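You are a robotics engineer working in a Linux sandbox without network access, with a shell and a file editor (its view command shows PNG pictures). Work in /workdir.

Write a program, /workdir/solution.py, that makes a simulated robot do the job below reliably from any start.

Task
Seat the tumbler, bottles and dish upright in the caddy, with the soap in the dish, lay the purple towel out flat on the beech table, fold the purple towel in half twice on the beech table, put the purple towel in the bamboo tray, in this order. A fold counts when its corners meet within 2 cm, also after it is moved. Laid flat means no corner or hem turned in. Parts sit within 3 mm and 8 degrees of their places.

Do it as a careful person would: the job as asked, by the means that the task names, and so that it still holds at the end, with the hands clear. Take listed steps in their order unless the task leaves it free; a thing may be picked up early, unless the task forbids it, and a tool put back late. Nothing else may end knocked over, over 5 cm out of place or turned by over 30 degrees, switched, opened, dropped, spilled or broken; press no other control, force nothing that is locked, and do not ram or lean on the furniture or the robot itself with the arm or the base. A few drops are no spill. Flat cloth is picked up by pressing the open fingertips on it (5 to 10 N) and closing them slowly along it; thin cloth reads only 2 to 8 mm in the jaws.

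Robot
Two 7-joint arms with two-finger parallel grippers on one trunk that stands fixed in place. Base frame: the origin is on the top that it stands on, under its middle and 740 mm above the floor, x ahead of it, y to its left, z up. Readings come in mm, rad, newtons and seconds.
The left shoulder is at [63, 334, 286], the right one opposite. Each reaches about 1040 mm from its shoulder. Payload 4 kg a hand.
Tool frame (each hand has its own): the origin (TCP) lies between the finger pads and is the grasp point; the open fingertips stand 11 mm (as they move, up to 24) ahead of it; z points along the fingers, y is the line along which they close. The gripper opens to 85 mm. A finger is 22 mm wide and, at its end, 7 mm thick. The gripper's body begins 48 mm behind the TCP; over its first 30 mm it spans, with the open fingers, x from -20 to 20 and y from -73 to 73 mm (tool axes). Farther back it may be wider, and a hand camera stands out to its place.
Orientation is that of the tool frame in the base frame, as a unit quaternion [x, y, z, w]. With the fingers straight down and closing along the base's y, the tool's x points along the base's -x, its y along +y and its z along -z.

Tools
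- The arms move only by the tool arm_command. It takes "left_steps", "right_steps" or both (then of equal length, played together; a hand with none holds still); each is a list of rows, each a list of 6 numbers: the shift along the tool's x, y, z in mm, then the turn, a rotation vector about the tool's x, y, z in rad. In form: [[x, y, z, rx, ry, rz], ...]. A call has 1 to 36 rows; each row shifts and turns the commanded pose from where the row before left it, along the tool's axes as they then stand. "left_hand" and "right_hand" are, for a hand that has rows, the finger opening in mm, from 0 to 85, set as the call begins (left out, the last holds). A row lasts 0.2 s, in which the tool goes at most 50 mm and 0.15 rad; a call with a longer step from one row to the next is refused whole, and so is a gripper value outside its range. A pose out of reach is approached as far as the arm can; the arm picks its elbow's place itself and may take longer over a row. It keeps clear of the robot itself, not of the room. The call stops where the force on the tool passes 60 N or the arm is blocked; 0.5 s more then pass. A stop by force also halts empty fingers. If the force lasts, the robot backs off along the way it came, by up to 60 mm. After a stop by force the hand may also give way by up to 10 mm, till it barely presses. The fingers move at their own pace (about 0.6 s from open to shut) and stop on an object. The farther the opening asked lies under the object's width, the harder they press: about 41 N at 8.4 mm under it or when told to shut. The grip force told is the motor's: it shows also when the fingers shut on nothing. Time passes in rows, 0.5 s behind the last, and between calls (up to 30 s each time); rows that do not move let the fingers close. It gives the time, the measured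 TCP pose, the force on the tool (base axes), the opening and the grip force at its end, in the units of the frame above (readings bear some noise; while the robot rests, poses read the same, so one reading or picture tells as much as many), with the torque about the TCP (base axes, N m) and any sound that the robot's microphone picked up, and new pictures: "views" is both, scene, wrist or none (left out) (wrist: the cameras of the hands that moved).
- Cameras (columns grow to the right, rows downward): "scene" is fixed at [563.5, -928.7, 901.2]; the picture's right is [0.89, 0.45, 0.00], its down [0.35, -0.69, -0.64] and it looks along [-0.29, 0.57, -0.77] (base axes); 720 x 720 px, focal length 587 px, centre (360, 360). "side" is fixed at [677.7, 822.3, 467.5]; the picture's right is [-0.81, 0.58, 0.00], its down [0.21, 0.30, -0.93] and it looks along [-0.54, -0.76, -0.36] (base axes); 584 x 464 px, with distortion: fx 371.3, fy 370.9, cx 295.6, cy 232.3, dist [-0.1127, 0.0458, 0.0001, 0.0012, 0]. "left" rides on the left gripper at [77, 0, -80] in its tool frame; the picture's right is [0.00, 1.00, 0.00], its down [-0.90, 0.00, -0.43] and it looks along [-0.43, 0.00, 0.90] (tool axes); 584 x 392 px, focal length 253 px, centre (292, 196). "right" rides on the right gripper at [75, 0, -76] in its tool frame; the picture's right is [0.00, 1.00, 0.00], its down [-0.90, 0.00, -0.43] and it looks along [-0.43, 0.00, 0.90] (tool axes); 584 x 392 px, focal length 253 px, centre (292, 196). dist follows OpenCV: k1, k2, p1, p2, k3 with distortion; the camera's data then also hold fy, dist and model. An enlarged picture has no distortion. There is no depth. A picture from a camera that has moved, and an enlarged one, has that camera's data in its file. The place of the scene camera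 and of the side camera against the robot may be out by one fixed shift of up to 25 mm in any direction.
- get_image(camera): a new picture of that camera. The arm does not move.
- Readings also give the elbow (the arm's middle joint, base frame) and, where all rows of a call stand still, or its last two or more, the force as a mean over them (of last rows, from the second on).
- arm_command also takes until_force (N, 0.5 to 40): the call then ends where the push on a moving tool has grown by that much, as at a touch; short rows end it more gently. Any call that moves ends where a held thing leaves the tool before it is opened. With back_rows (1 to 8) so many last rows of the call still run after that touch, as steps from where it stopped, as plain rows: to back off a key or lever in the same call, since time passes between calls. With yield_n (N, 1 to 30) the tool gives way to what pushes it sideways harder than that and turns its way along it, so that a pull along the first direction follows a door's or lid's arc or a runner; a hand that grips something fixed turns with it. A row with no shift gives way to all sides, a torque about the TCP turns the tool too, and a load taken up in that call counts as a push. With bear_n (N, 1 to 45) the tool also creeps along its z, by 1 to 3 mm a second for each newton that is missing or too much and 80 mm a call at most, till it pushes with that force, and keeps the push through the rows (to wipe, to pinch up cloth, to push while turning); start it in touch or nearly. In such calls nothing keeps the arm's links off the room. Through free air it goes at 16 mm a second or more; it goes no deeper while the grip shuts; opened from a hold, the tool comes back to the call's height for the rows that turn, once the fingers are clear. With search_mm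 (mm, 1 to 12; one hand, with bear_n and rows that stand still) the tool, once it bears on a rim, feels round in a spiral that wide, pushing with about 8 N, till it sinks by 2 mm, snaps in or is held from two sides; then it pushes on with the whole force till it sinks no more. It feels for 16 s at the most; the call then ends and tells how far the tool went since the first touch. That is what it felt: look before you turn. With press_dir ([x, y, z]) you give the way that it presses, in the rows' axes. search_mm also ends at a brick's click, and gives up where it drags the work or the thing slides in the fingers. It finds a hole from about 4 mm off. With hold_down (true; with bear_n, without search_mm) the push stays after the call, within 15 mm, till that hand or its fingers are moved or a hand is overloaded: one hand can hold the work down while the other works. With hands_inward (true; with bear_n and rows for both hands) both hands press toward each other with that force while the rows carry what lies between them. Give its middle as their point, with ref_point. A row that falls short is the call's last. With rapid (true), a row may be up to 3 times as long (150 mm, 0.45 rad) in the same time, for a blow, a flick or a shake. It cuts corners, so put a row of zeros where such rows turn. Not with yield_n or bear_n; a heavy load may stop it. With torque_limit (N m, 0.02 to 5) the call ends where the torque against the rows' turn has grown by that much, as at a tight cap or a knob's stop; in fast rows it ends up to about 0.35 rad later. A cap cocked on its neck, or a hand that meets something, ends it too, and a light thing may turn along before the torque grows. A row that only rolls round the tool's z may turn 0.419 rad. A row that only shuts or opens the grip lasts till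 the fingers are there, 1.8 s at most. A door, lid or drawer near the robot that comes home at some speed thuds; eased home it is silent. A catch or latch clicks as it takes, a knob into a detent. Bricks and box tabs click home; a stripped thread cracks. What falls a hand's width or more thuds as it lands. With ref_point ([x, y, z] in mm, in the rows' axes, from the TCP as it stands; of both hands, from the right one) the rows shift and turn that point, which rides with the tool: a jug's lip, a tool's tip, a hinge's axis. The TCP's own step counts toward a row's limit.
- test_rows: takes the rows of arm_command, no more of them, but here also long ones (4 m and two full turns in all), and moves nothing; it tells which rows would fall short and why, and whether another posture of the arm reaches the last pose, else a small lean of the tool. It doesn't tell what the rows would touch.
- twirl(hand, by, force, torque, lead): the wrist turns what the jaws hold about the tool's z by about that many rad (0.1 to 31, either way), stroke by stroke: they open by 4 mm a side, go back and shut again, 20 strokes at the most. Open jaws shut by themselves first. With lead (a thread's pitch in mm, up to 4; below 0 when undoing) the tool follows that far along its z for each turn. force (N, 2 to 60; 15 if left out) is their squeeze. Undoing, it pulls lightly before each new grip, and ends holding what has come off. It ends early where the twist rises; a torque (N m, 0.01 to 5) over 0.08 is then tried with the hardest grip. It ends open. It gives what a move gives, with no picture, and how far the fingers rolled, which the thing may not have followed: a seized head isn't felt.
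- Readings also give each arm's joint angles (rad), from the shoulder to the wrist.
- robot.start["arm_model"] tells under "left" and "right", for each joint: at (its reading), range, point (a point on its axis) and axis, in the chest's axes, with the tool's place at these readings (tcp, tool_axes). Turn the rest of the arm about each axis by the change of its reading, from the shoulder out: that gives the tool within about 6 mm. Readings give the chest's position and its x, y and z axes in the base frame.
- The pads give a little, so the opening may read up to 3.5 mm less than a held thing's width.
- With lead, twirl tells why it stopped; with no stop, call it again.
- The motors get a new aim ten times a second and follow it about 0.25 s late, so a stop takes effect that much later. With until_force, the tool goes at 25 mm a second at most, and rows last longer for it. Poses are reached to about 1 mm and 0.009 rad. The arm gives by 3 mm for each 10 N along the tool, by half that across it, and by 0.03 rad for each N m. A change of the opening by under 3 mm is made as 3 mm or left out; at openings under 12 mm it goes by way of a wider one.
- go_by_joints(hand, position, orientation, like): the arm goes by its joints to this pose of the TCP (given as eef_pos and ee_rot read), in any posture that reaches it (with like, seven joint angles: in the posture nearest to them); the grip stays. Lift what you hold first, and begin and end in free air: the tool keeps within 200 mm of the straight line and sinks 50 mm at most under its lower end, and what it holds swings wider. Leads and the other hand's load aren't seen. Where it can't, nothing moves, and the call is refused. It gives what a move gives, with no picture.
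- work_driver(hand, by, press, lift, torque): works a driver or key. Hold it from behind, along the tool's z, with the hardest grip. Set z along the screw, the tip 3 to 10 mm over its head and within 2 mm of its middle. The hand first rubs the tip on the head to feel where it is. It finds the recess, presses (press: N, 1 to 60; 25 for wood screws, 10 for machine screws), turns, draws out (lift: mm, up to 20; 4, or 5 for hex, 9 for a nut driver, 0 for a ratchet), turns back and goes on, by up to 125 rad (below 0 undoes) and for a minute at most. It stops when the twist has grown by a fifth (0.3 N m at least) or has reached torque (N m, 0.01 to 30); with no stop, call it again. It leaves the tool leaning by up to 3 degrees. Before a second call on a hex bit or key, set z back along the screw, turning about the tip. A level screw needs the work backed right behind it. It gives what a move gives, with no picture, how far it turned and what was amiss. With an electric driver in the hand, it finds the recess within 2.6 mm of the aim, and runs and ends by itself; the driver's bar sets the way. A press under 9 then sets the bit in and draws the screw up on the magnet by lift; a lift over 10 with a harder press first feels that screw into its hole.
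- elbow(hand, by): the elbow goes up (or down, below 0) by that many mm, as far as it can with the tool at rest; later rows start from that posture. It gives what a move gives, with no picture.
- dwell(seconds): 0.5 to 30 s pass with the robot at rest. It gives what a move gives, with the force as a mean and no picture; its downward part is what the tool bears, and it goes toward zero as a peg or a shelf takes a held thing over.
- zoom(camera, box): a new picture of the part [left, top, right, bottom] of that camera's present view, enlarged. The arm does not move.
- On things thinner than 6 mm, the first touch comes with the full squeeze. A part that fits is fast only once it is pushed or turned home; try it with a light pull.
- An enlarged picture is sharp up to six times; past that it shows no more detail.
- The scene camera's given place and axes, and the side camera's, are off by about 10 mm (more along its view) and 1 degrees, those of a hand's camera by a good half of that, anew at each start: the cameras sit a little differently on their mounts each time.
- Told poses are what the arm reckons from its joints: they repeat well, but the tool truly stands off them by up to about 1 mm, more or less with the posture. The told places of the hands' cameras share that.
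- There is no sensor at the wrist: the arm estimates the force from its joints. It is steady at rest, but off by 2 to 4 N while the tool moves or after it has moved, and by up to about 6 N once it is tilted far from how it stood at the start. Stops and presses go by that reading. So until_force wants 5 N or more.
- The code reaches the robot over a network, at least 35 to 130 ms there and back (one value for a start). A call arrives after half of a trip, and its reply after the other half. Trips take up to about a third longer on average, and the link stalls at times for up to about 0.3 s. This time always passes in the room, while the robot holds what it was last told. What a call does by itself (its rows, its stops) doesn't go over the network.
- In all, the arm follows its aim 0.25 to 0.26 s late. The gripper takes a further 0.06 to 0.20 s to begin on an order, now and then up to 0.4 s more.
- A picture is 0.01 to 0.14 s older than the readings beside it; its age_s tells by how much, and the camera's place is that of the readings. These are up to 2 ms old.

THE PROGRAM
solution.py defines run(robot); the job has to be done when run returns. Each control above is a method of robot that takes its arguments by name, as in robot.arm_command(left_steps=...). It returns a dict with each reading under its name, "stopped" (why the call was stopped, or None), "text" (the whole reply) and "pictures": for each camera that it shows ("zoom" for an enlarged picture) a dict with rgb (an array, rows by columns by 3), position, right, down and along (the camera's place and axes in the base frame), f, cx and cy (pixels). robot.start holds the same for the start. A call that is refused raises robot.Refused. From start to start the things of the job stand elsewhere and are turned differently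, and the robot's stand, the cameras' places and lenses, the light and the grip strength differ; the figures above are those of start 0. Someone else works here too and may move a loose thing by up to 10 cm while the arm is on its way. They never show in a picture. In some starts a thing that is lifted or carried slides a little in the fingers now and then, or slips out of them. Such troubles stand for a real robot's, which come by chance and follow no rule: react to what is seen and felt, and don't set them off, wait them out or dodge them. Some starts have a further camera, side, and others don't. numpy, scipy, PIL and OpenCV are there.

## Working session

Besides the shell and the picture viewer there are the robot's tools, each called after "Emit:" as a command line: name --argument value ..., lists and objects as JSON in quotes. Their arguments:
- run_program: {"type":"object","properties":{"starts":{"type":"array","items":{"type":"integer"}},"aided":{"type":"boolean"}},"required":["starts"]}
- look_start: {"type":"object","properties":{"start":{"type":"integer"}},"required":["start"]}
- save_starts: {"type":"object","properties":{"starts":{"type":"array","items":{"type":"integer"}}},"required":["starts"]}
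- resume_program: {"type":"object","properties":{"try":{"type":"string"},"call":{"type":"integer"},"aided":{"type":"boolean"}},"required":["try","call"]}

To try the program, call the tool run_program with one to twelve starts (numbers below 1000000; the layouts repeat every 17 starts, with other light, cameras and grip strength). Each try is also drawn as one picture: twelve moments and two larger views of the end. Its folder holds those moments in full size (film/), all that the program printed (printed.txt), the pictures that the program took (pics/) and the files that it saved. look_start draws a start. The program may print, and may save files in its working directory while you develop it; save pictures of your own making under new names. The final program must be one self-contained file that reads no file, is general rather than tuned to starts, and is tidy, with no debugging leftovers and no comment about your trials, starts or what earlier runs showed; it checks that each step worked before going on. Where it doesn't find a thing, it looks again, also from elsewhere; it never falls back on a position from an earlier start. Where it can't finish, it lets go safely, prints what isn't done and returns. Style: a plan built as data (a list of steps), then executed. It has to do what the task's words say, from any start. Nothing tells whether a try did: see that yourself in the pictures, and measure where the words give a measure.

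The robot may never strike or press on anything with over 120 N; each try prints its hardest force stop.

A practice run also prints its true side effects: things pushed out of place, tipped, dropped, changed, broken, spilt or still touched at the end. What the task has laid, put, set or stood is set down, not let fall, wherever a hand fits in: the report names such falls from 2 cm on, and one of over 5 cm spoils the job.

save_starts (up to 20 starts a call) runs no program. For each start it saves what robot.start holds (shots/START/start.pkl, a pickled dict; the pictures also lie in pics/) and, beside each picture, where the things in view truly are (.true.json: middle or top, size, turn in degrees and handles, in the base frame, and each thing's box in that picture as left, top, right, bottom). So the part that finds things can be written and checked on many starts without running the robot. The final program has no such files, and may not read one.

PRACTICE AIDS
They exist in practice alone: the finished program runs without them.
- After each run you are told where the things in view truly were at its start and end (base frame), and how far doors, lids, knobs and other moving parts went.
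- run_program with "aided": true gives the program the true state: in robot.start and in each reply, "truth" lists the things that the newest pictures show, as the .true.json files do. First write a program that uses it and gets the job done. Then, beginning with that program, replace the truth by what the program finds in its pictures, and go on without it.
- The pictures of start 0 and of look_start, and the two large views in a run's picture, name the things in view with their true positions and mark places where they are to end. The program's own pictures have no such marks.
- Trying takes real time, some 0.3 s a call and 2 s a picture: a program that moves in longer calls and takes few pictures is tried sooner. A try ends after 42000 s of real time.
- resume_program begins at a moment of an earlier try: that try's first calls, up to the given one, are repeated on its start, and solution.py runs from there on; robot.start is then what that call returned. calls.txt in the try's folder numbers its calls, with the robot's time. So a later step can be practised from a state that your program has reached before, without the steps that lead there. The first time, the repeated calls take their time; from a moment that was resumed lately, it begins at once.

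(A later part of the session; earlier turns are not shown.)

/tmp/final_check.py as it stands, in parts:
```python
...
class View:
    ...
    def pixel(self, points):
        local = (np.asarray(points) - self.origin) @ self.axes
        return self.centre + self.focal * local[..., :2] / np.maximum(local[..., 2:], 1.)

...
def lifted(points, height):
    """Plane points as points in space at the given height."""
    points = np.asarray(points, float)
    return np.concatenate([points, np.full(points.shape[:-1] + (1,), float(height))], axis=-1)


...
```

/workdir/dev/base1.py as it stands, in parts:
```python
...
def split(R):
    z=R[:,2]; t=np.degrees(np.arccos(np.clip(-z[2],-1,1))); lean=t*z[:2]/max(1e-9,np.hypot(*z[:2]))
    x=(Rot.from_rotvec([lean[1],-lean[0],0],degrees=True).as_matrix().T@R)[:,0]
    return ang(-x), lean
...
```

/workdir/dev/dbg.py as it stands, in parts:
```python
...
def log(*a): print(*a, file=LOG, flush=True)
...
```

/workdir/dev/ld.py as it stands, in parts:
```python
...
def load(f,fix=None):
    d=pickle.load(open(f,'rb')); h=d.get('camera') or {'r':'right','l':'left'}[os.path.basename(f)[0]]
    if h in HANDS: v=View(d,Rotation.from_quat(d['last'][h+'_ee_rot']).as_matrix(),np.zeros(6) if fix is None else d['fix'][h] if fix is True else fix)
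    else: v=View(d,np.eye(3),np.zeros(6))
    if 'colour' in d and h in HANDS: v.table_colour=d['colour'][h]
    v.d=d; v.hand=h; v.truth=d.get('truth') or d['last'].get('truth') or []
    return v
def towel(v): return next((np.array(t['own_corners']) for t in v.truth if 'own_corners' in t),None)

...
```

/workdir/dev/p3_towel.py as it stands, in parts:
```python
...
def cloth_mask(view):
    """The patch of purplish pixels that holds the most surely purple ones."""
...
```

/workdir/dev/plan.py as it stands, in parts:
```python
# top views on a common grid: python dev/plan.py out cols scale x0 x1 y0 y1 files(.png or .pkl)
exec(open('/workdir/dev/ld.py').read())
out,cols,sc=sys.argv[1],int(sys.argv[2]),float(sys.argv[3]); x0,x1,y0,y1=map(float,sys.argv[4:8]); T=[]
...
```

```bash
cd /workdir/runs; cat > /tmp/tips.py <<'EOF'
# for each tip catch: distance of each corner from the holder and from the taker, and grip readings
import sys,re,numpy as np
np.set_printoptions(precision=0,suppress=True,linewidth=220)
get=lambda l: np.array(eval(re.search(r'\(\[\[.*\]\]',l).group(0)[1:]),float)
for run in sys.argv[1:]:
    print('==',run); P={}; W={}; c=None
    for l in open(run+'/log.txt'):
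        for h,p,w in re.findall(r'([LR])(\[-?\d.*?\])w([\d.]+)F',l): P[h]=np.array(eval(p),float); W[h]=w
        if '([[' in l and l[0].isdigit(): c=get(l); n=l[:3]
        if l.startswith('TIP'):
            h=l.split()[1][0].upper(); o='LR'[h=='L']
            a=np.linalg.norm(c-P[o],axis=1); b=np.linalg.norm(c-P[h],axis=1)
            print('  ',n,h,l.split()[2],'holder w',W[o].ljust(4),a,'taker w',W[h].ljust(4),b)
        elif l.startswith('RECT'): print('   ->',l.split(',')[-1].strip())
        elif 'TROUBLE' in l: print(l.rstrip())
        elif 'hang_from_pinch' in l and c is not None and P: last=l
EOF
python3 /tmp/tips.py 023_*
```

```text
== 023_start23
   034 R 484 holder w 7.7  [263. 504. 384.  49.] taker w 2.7  [232.  22. 141. 497.]
   046 L 467 holder w 2.7  [459.  19.  53. 458.] taker w 6.8  [ 91. 486. 487.  12.]
   058 R 504 holder w 4.8  [ 93. 499. 525. 123.] taker w 2.7  [481.  63.  25. 388.]
   070 L 562 holder w 2.7  [578. 257.  20. 470.] taker w 3.2  [ 17. 326. 579. 153.]
   -> 0.82)
   -> 0.73)
   -> 0.74)
   132 R 466 holder w 4.4  [ 44. 395. 485. 196.] taker w 4.4  [423. 113.  20. 282.]
   147 L 430 holder w 4.1  [447. 117.  21. 436.] taker w 4.1  [ 21. 332. 450.  63.]
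   159 R 492 holder w 4.1  [ 17. 472. 495.  65.] taker w 7.1  [506.  66.  62. 495.]
   171 L 481 holder w 6.8  [491. 108. 119. 497.] taker w 6.0  [ 74. 420. 469.  42.]
   183 R 496 holder w 6.0  [ 79. 515. 481.  71.] taker w 7.1  [479.  30.  52. 485.]
   195 L 490 holder w 6.0  [475.  28.  54. 501.] taker w 5.3  [135. 510. 471.  95.]
   # TROUBLE no two opposite corners were caught
   -> 0.25)
   223 R 516 holder w 4.8  [425.  35. 269. 537.] taker w 2.7  [148. 537. 257.  24.]
   237 L 557 holder w 2.7  [250. 573. 469.  23.] taker w 2.4  [331.  56. 100. 578.]
   -> 0.98)
   -> 0.9)
   -> 1.0)
   -> 0.51)
   -> 0.45)
== 023_start24
   034 R 483 holder w 9.6  [244. 504. 387.  39.] taker w 2.8  [240.  24. 203. 507.]
   046 L 559 holder w 2.8  [465.  21. 244. 579.] taker w 2.8  [154. 578. 335.  25.]
   -> 0.98)
   -> 0.89)
   -> 1.0)
   # TROUBLE stopped in row 3 (right hand): the held thing left the tool; the commanded pose is now the measured one
   -> 0.24)
   164 R 457 holder w 6.8  [473. 212.  50. 397.] taker w 3.2  [ 24. 293. 408.  85.]
   176 L 563 holder w 2.8  [ 23. 475. 581. 261.] taker w 5.6  [579. 113.  29. 316.]
   -> 0.91)
   -> 0.86)
   -> 0.99)
   -> 0.88)
   -> 1.0)
== 023_start25
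   034 R 481 holder w 9.0  [250. 503. 379.  40.] taker w 2.9  [230.  24. 167. 507.]
   046 L 552 holder w 2.6  [455.  23. 260. 573.] taker w 2.9  [132. 574. 321.  23.]
   -> 0.97)
   -> 0.89)
   -> 1.0)
   -> 0.51)
   -> 0.87)
   -> 0.88)
   -> 0.75)
   -> 1.0)
   150 R 471 holder w 3.2  [492. 240.  59. 411.] taker w 2.6  [ 29. 291. 432. 101.]
   162 L 556 holder w 2.6  [ 27. 479. 573. 261.] taker w 4.8  [574. 159.  32. 354.]
   -> 0.74)
   193 R 507 holder w 4.8  [ 52. 440. 530. 248.] taker w 2.9  [552.  77.  23. 291.]
   209 L 433 holder w 2.6  [448. 133.  17. 424.] taker w 3.5  [ 21. 403. 449.  90.]
   224 R 394 holder w 3.5  [ 19. 304. 409. 244.] taker w 4.5  [406. 149.  15. 188.]
   237 L 452 holder w 3.8  [473. 137.  13. 453.] taker w 4.5  [ 35. 352. 464.   2.]
   249 R 484 holder w 3.5  [ 36. 460. 482.   2.] taker w 8.3  [502.  62.  42. 482.]
   261 L 485 holder w 7.7  [502.  61.  42. 479.] taker w 4.5  [ 23. 462. 475.  68.]
   # TROUBLE no two opposite corners were caught
   -> 0.29)
   292 R 436 holder w 3.5  [ 51. 349. 465. 235.] taker w 2.6  [477.  92.  33. 215.]
   307 L 433 holder w 2.6  [453. 181.  31. 392.] taker w 2.9  [ 20. 265. 462.  95.]
   319 R 562 holder w 2.6  [ 18. 486. 579. 246.] taker w 2.9  [578. 203.  38. 351.]
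   331 L 561 holder w 2.6  [579. 294.  37. 471.] taker w 1.9  [ 29. 318. 574. 114.]
   # TROUBLE no corner lies next to the held one
   -> 0.42)
== 023_start26
   033 R 483 holder w 8.4  [257. 504. 387.  51.] taker w 2.8  [231.  25. 175. 496.]
   045 L 557 holder w 2.8  [464.  21. 241. 578.] taker w 4.0  [138. 574. 322.  28.]
   -> 0.97)
   -> 0.9)
   -> 1.0)
   -> 0.19)
   162 R 243 holder w 6.0  [187. 192.  53.  60.] taker w 5.2  [133. 126. 191. 223.]
   181 L 254 holder w 4.8  [183. 176. 261. 261.] taker w 5.2  [164. 123.  21.  11.]
   196 R 357 holder w 4.8  [256. 274.  18.  10.] taker w 4.8  [185. 163. 364. 362.]
   216 L 244 holder w 4.8  [ 91.  68. 235. 263.] taker w 8.4  [229. 261.  11.  19.]
   241 R 289 holder w 8.4  [ 62. 293.  14.  14.] taker w 2.4  [270.  13. 276. 303.]
   253 L 551 holder w 2.4  [466.  13. 289. 577.] taker w 2.4  [145. 557. 268.  34.]
   -> 0.97)
   -> 0.9)
   -> 1.0)
== 023_start27
   034 R 486 holder w 9.2  [253. 506. 389.  50.] taker w 2.8  [235.  24. 192. 501.]
   046 L 557 holder w 2.8  [465.  23. 241. 578.] taker w 3.2  [152. 576. 323.  22.]
   -> 0.98)
   -> 0.9)
   -> 1.0)
   -> 0.52)
   -> 0.43)
   127 R 543 holder w 3.5  [467.  33. 245. 563.] taker w 2.8  [150. 511. 306.  32.]
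   143 L 394 holder w 2.8  [234. 413. 262.  31.] taker w 2.8  [177.  19. 173. 419.]
   155 R 501 holder w 2.8  [455.  17. 172. 518.] taker w 2.5  [104. 518. 357.  24.]
   167 L 560 holder w 2.5  [238. 579. 483.  22.] taker w 2.8  [333.  29.  89. 569.]
   -> 0.73)
   211 R 346 holder w 9.2  [268. 366. 275. 120.] taker w 2.8  [ 94.  23.  73. 244.]
   223 L 472 holder w 2.8  [443.  21. 169. 484.] taker w 4.0  [100. 491. 338.  17.]
   235 R 552 holder w 4.0  [220. 539. 484.  16.] taker w 7.2  [334.  21. 133. 565.]
   # TROUBLE the cloth slipped out
   -> 0.26)
   269 R 428 holder w 10.5 [436.  40. 131. 456.] taker w 7.2  [ 46. 456. 362.  67.]
   282 L 482 holder w 4.0  [ 42. 494. 471.  46.] taker w 4.5  [492. 124.  48. 497.]
   294 R 496 holder w 4.0  [503.  72.  49. 497.] taker w 2.8  [ 11. 451. 475. 131.]
   315 L 573 holder w 2.5  [  9. 491. 593. 282.] taker w 2.8  [577.  92.  22. 323.]
   -> 0.98)
== 023_start28
   034 R 482 holder w 9.2  [248. 504. 386.  38.] taker w 2.9  [235.  25. 192. 507.]
   046 L 556 holder w 2.9  [463.  23. 240. 576.] taker w 4.0  [139. 574. 324.  21.]
   -> 0.98)
   -> 0.9)
   -> 1.0)
   -> 0.23)
   161 R 449 holder w 4.3  [466. 207.  53. 391.] taker w 3.6  [ 17. 263. 397.  95.]
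   176 L 412 holder w 3.1  [ 13. 331. 432. 187.] taker w 3.1  [426. 193.  22. 229.]
   191 R 421 holder w 2.9  [442. 153.  20. 380.] taker w 3.6  [ 22. 291. 436.  90.]
   203 L 553 holder w 3.6  [ 21. 476. 577. 245.] taker w 2.9  [568. 156.  25. 312.]
   # TROUBLE no corner lies next to the held one
   -> 0.52)
   246 R 386 holder w 3.6  [321. 408. 258. 139.] taker w 2.9  [113.  23. 173. 272.]
   258 L 550 holder w 2.4  [461.  23. 256. 576.] taker w 2.9  [145. 572. 321.  33.]
   # TROUBLE no corner lies next to the held one
   -> 0.47)
   295 R 517 holder w 6.5  [438.  52. 251. 536.] taker w 2.9  [189. 551. 269.  20.]
   309 L 558 holder w 2.4  [264. 578. 463.  17.] taker w 2.9  [306.  22. 125. 573.]
   -> 0.98)
```

```bash
cd /workdir/runs; cat > /tmp/ears.py <<'EOF'
exec(open('/workdir/dev/ld.py').read())
import re
ims=[]
for run in sys.argv[1:]:
    L=open(run+'/log.txt').read().split('\n')
    for i,l in enumerate(L):
        if 'lay_by_ear PIC' in l:
            f=l.split()[0]; v=load(f'{run}/{f}.pkl',True); c=towel(v); m=np.array([330,-30])
            res=next((k.split(',')[-1].strip(' )') for k in L[i:] if k.startswith('RECT')),'')
            g=np.stack(np.meshgrid(np.arange(-330,330,2.2),np.arange(-260,260,2.2)),-1); P=lifted(np.stack([m[0]-g[...,1],m[1]-g[...,0]],-1),6)
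            im=cv2.remap(cv2.GaussianBlur(v.rgb,(0,0),.6),v.pixel(P).astype(np.float32),None,cv2.INTER_CUBIC)[...,::-1].astype(float)
            k=np.median(v.rgb[cloth_mask(v)][:,2]); im=np.clip((im/k)**1.8*170,0,255).astype(np.uint8).copy()
            for j,q in enumerate(c): cv2.putText(im,str(j),(int((330+m[1]-q[1])/2.2)-4,int((260+m[0]-q[0])/2.2)+4),0,.45,(0,0,255),2)
            cv2.putText(im,run[1:3]+'s'+run[9:]+' '+f[:3]+' '+res,(3,14),0,.5,(0,160,0),2); ims.append(im)
while len(ims)%5: ims.append(ims[0]*0)
cv2.imwrite('/tmp/a.png',np.vstack([np.hstack(ims[k:k+5]) for k in range(0,len(ims),5)]))
EOF
python3 /tmp/ears.py 022_start{17,19,20,21,22} 023_*
```

```text
(no output)
```

View /tmp/a.png

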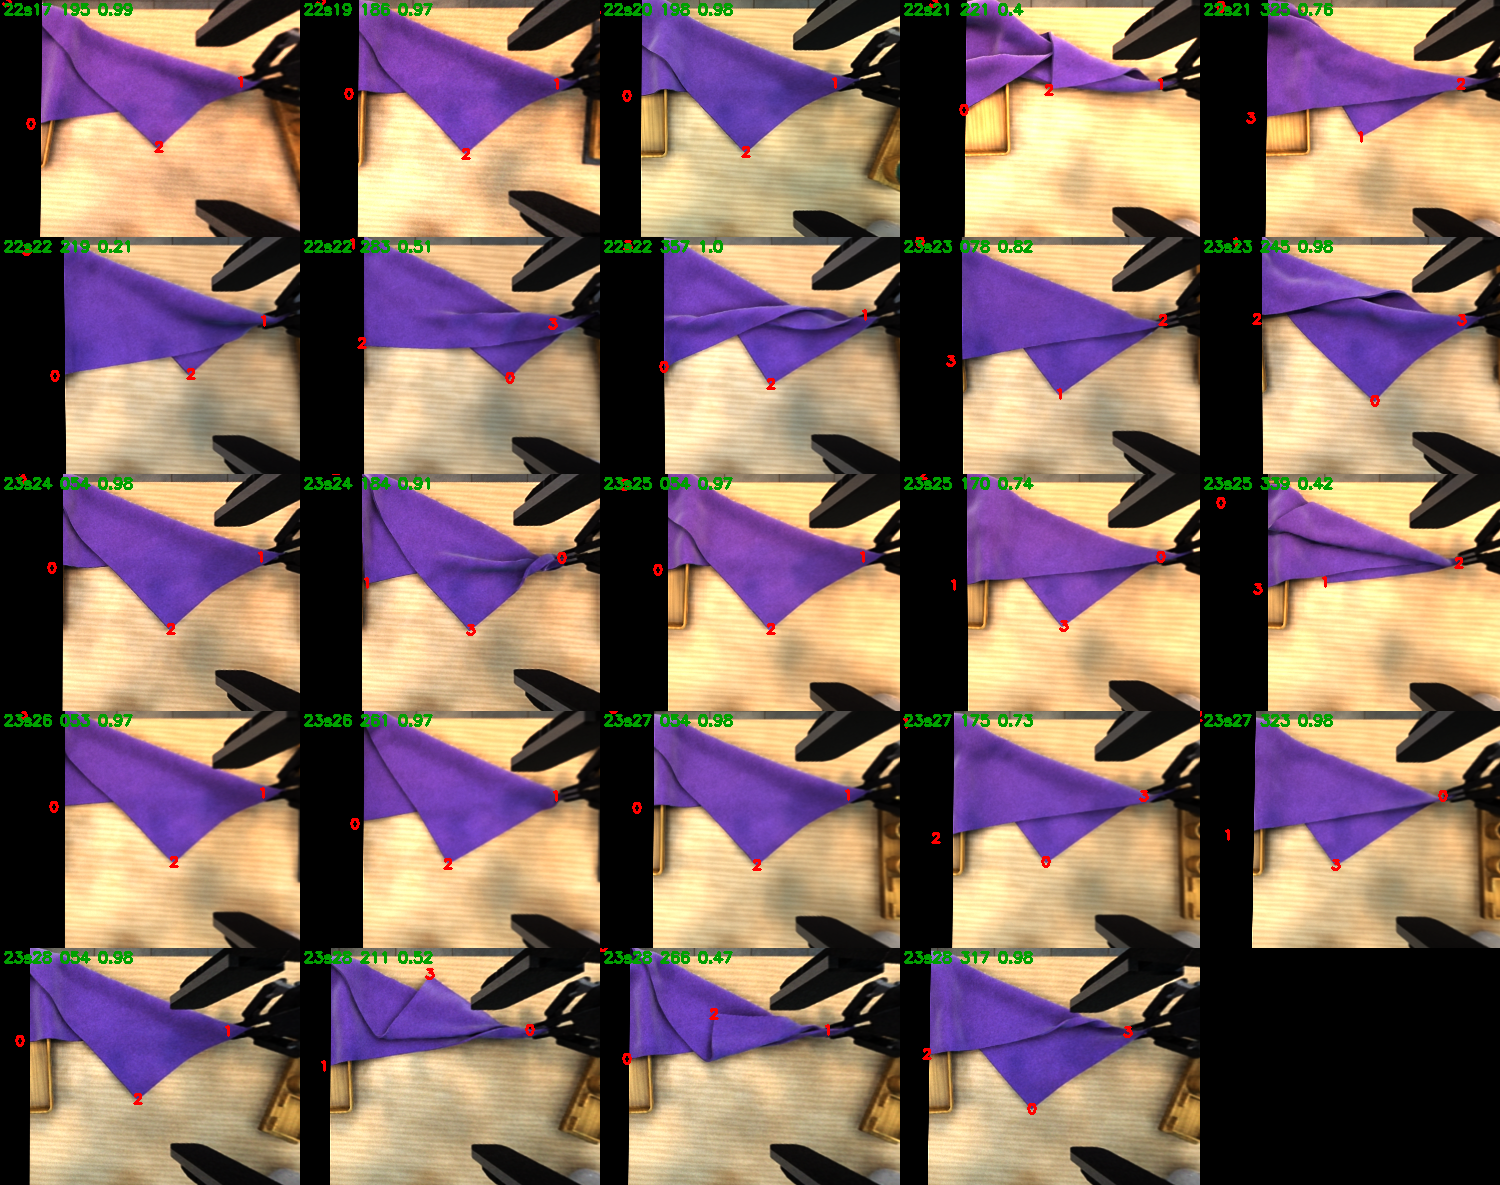

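```bash
cd /workdir/runs; sed -n 74,86p 023_start23/calls.txt | cut -c1-120; grep -n -A16 "^075_" 023_start23/log.txt | cut -c1-200; grep -E "fold_over t" 023_start2[4-8]/log.txt | cut -c1-120; ls ../dev | tr '\n' ' '
```

```text
74 145.8 s arm_command
75 147.6 s arm_command
76 149.9 s arm_command
77 153.1 s arm_command
78 153.2 s get_image
79 159.2 s arm_command
80 160.2 s arm_command
81 162.4 s arm_command
82 169.9 s arm_command
83 175.8 s arm_command
84 177.2 s arm_command
85 179.4 s arm_command
86 184.4 s arm_command
82:075_lay_diagonal_release t148 L[571, 268, 68]w85.2F3 ([[577,258,15],[243,-50,3],[407,-277,33],[315,188,29]],0.6)  
83-076_release_rise t150 L[571, 267, 260]w85.2F1 ([[577,258,15],[243,-50,3],[407,-277,33],[315,188,29]],0.6)  
84-077_open_up_lay_by_ear t153 L[311, 10, 261]w85.2F1 ([[577,258,14],[243,-50,3],[407,-277,33],[315,188,29]],0.6)  
85-078_open_up_lay_by_ear PIC left
86-079_take_pinch t159 L[284, -37, 26]w60.4F2 ([[577,258,15],[242,-50,3],[407,-277,33],[315,188,29]],0.6)  
87-080_take_pinch t160 L[285, -37, 22]w60.4F6 ([[577,258,14],[243,-50,3],[407,-277,33],[315,188,29]],0.6)  
88-081_take_pinch t162 L[286, -40, 30]w7.7F13 ([[585,246,26],[263,-39,3],[407,-277,33],[307,183,34]],0.58)  
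89-082_drape_take t170 L[636, 63, 395]w4.4F3 R[605, -184, 440]w2.7F1 ([[662,34,-70],[633,71,354],[610,-200,429],[685,-71,-6]],0.09)  
90-083_g_drape t176 L[125, 64, 36]w4.4F2 R[92, -175, 41]w2.7F1 ([[562,64,3],[109,76,3],[95,-194,36],[529,-70,8]],0.77)  
91-084_drape_release t177 L[116, 64, 36]w70.7F3 R[82, -175, 46]w70.7F2 ([[562,64,3],[69,74,4],[87,-201,31],[529,-70,8]],0.81)  
92-085_release_rise t179 L[251, 124, 260]w70.7F2 R[250, -235, 261]w70.7F1 ([[562,64,3],[69,74,4],[85,-212,16],[529,-70,8]],0.82)  
93-086_outline_survey t184 L[400, 241, 331]w70.7F3 R[329, -39, 370]w85.2F2 ([[562,64,3],[69,74,4],[85,-212,16],[529,-70,8]],0.82)  
94-087_outline_survey PIC right
95-   # oblong [201.4 342.6 812.8 436.3] [81.2] 60.27 [ -2.3   1.6 132.3 188.9]
96-RECT False (array([317.6, -63.8]), array([1., 0.]), array([492. , 288.2])) 117922 ([[562, 64, 3], [69, 74, 4], [85, -212, 16], [529, -70, 8]], 0.82)
97-STEP flat 184 36.0
98-   # edges ([70.0, 75.0], [80.0, -210.0], False) ([554.0, -152.0], [562.0, 63.0], np.False_) ([554.0, -152.0], [562.0, 63.0], np.False_)
023_start24/log.txt:089_fold_lengthwise_fold_over t217 L[343, 67, 47]w7.2F3 R[347, -202, 46]w6.0F4 ([[348,-222,28],[289,
023_start24/log.txt:110_fold_across_fold_over t253 L[304, -126, 56]w6.8F1 R[501, -115, 57]w8.8F1 ([[293,-194,9],[294,-18
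023_start24/log.txt:241_fold_lengthwise_fold_over t562 L[344, 66, 47]w5.6F5 R[339, -200, 46]w4.4F6 ([[285,-204,5],[340,-
023_start24/log.txt:262_fold_across_fold_over t601 L[300, -113, 57]w7.2F1 R[502, -104, 57]w8.4F1 ([[292,-174,4],[296,-18
023_start25/log.txt:089_fold_lengthwise_fold_over t215 L[350, 32, 47]w6.7F6 R[349, -237, 46]w6.1F3 ([[351,-246,35],[291,
023_start26/log.txt:088_fold_lengthwise_fold_over t218 L[346, 78, 47]w6.4F3 R[331, -191, 46]w4.8F3 ([[332,-204,48],[275,
023_start26/log.txt:109_fold_across_fold_over t254 L[289, -102, 57]w7.6F1 R[488, -101, 57]w7.6F2 ([[277,-174,11],[281,-1
023_start26/log.txt:297_fold_lengthwise_fold_over t634 L[342, 64, 47]w6.4F6 R[350, -203, 46]w6.0F4 ([[352,-217,25],[290,
023_start27/log.txt:090_fold_lengthwise_fold_over t219 L[345, 73, 47]w6.5F4 R[344, -197, 46]w6.0F4 ([[347,-212,27],[290,
023_start28/log.txt:089_fold_lengthwise_fold_over t214 L[344, 76, 47]w8.4F8 R[350, -191, 46]w6.0F6 ([[352,-203,28],[293,
023_start28/log.txt:110_fold_across_fold_over t253 L[304, -119, 57]w6.5F1 R[503, -102, 57]w8.4F1 ([[298,-186,10],[295,-1
base0.py base1.py cl.sh common.py crop.py dbg.py ed.py f2.py fake.py final.py last_surveys.py ld.py mk.py mont.py old old_p1.py old_p3.py p1_core.py p2_caddy.py p2a_see.py p3_towel.py p4_plan.py pi.py pi2.py plan.py x10.py x11.py x12.py x13.py x14.py x18.py x19.py x20.py x21.py x22.py x23.py x8.py x9.py 
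```

```bash
cd /workdir; wc -l dev/p*.py dev/x22.py dev/x23.py dev/common.py dev/dbg.py
```

```text
   466 dev/p1_core.py
   488 dev/p2_caddy.py
   234 dev/p2a_see.py
   757 dev/p3_towel.py
    65 dev/p4_plan.py
    12 dev/pi.py
    18 dev/pi2.py
    15 dev/plan.py
    82 dev/x22.py
    86 dev/x23.py
    47 dev/common.py
    34 dev/dbg.py
  2304 total
```

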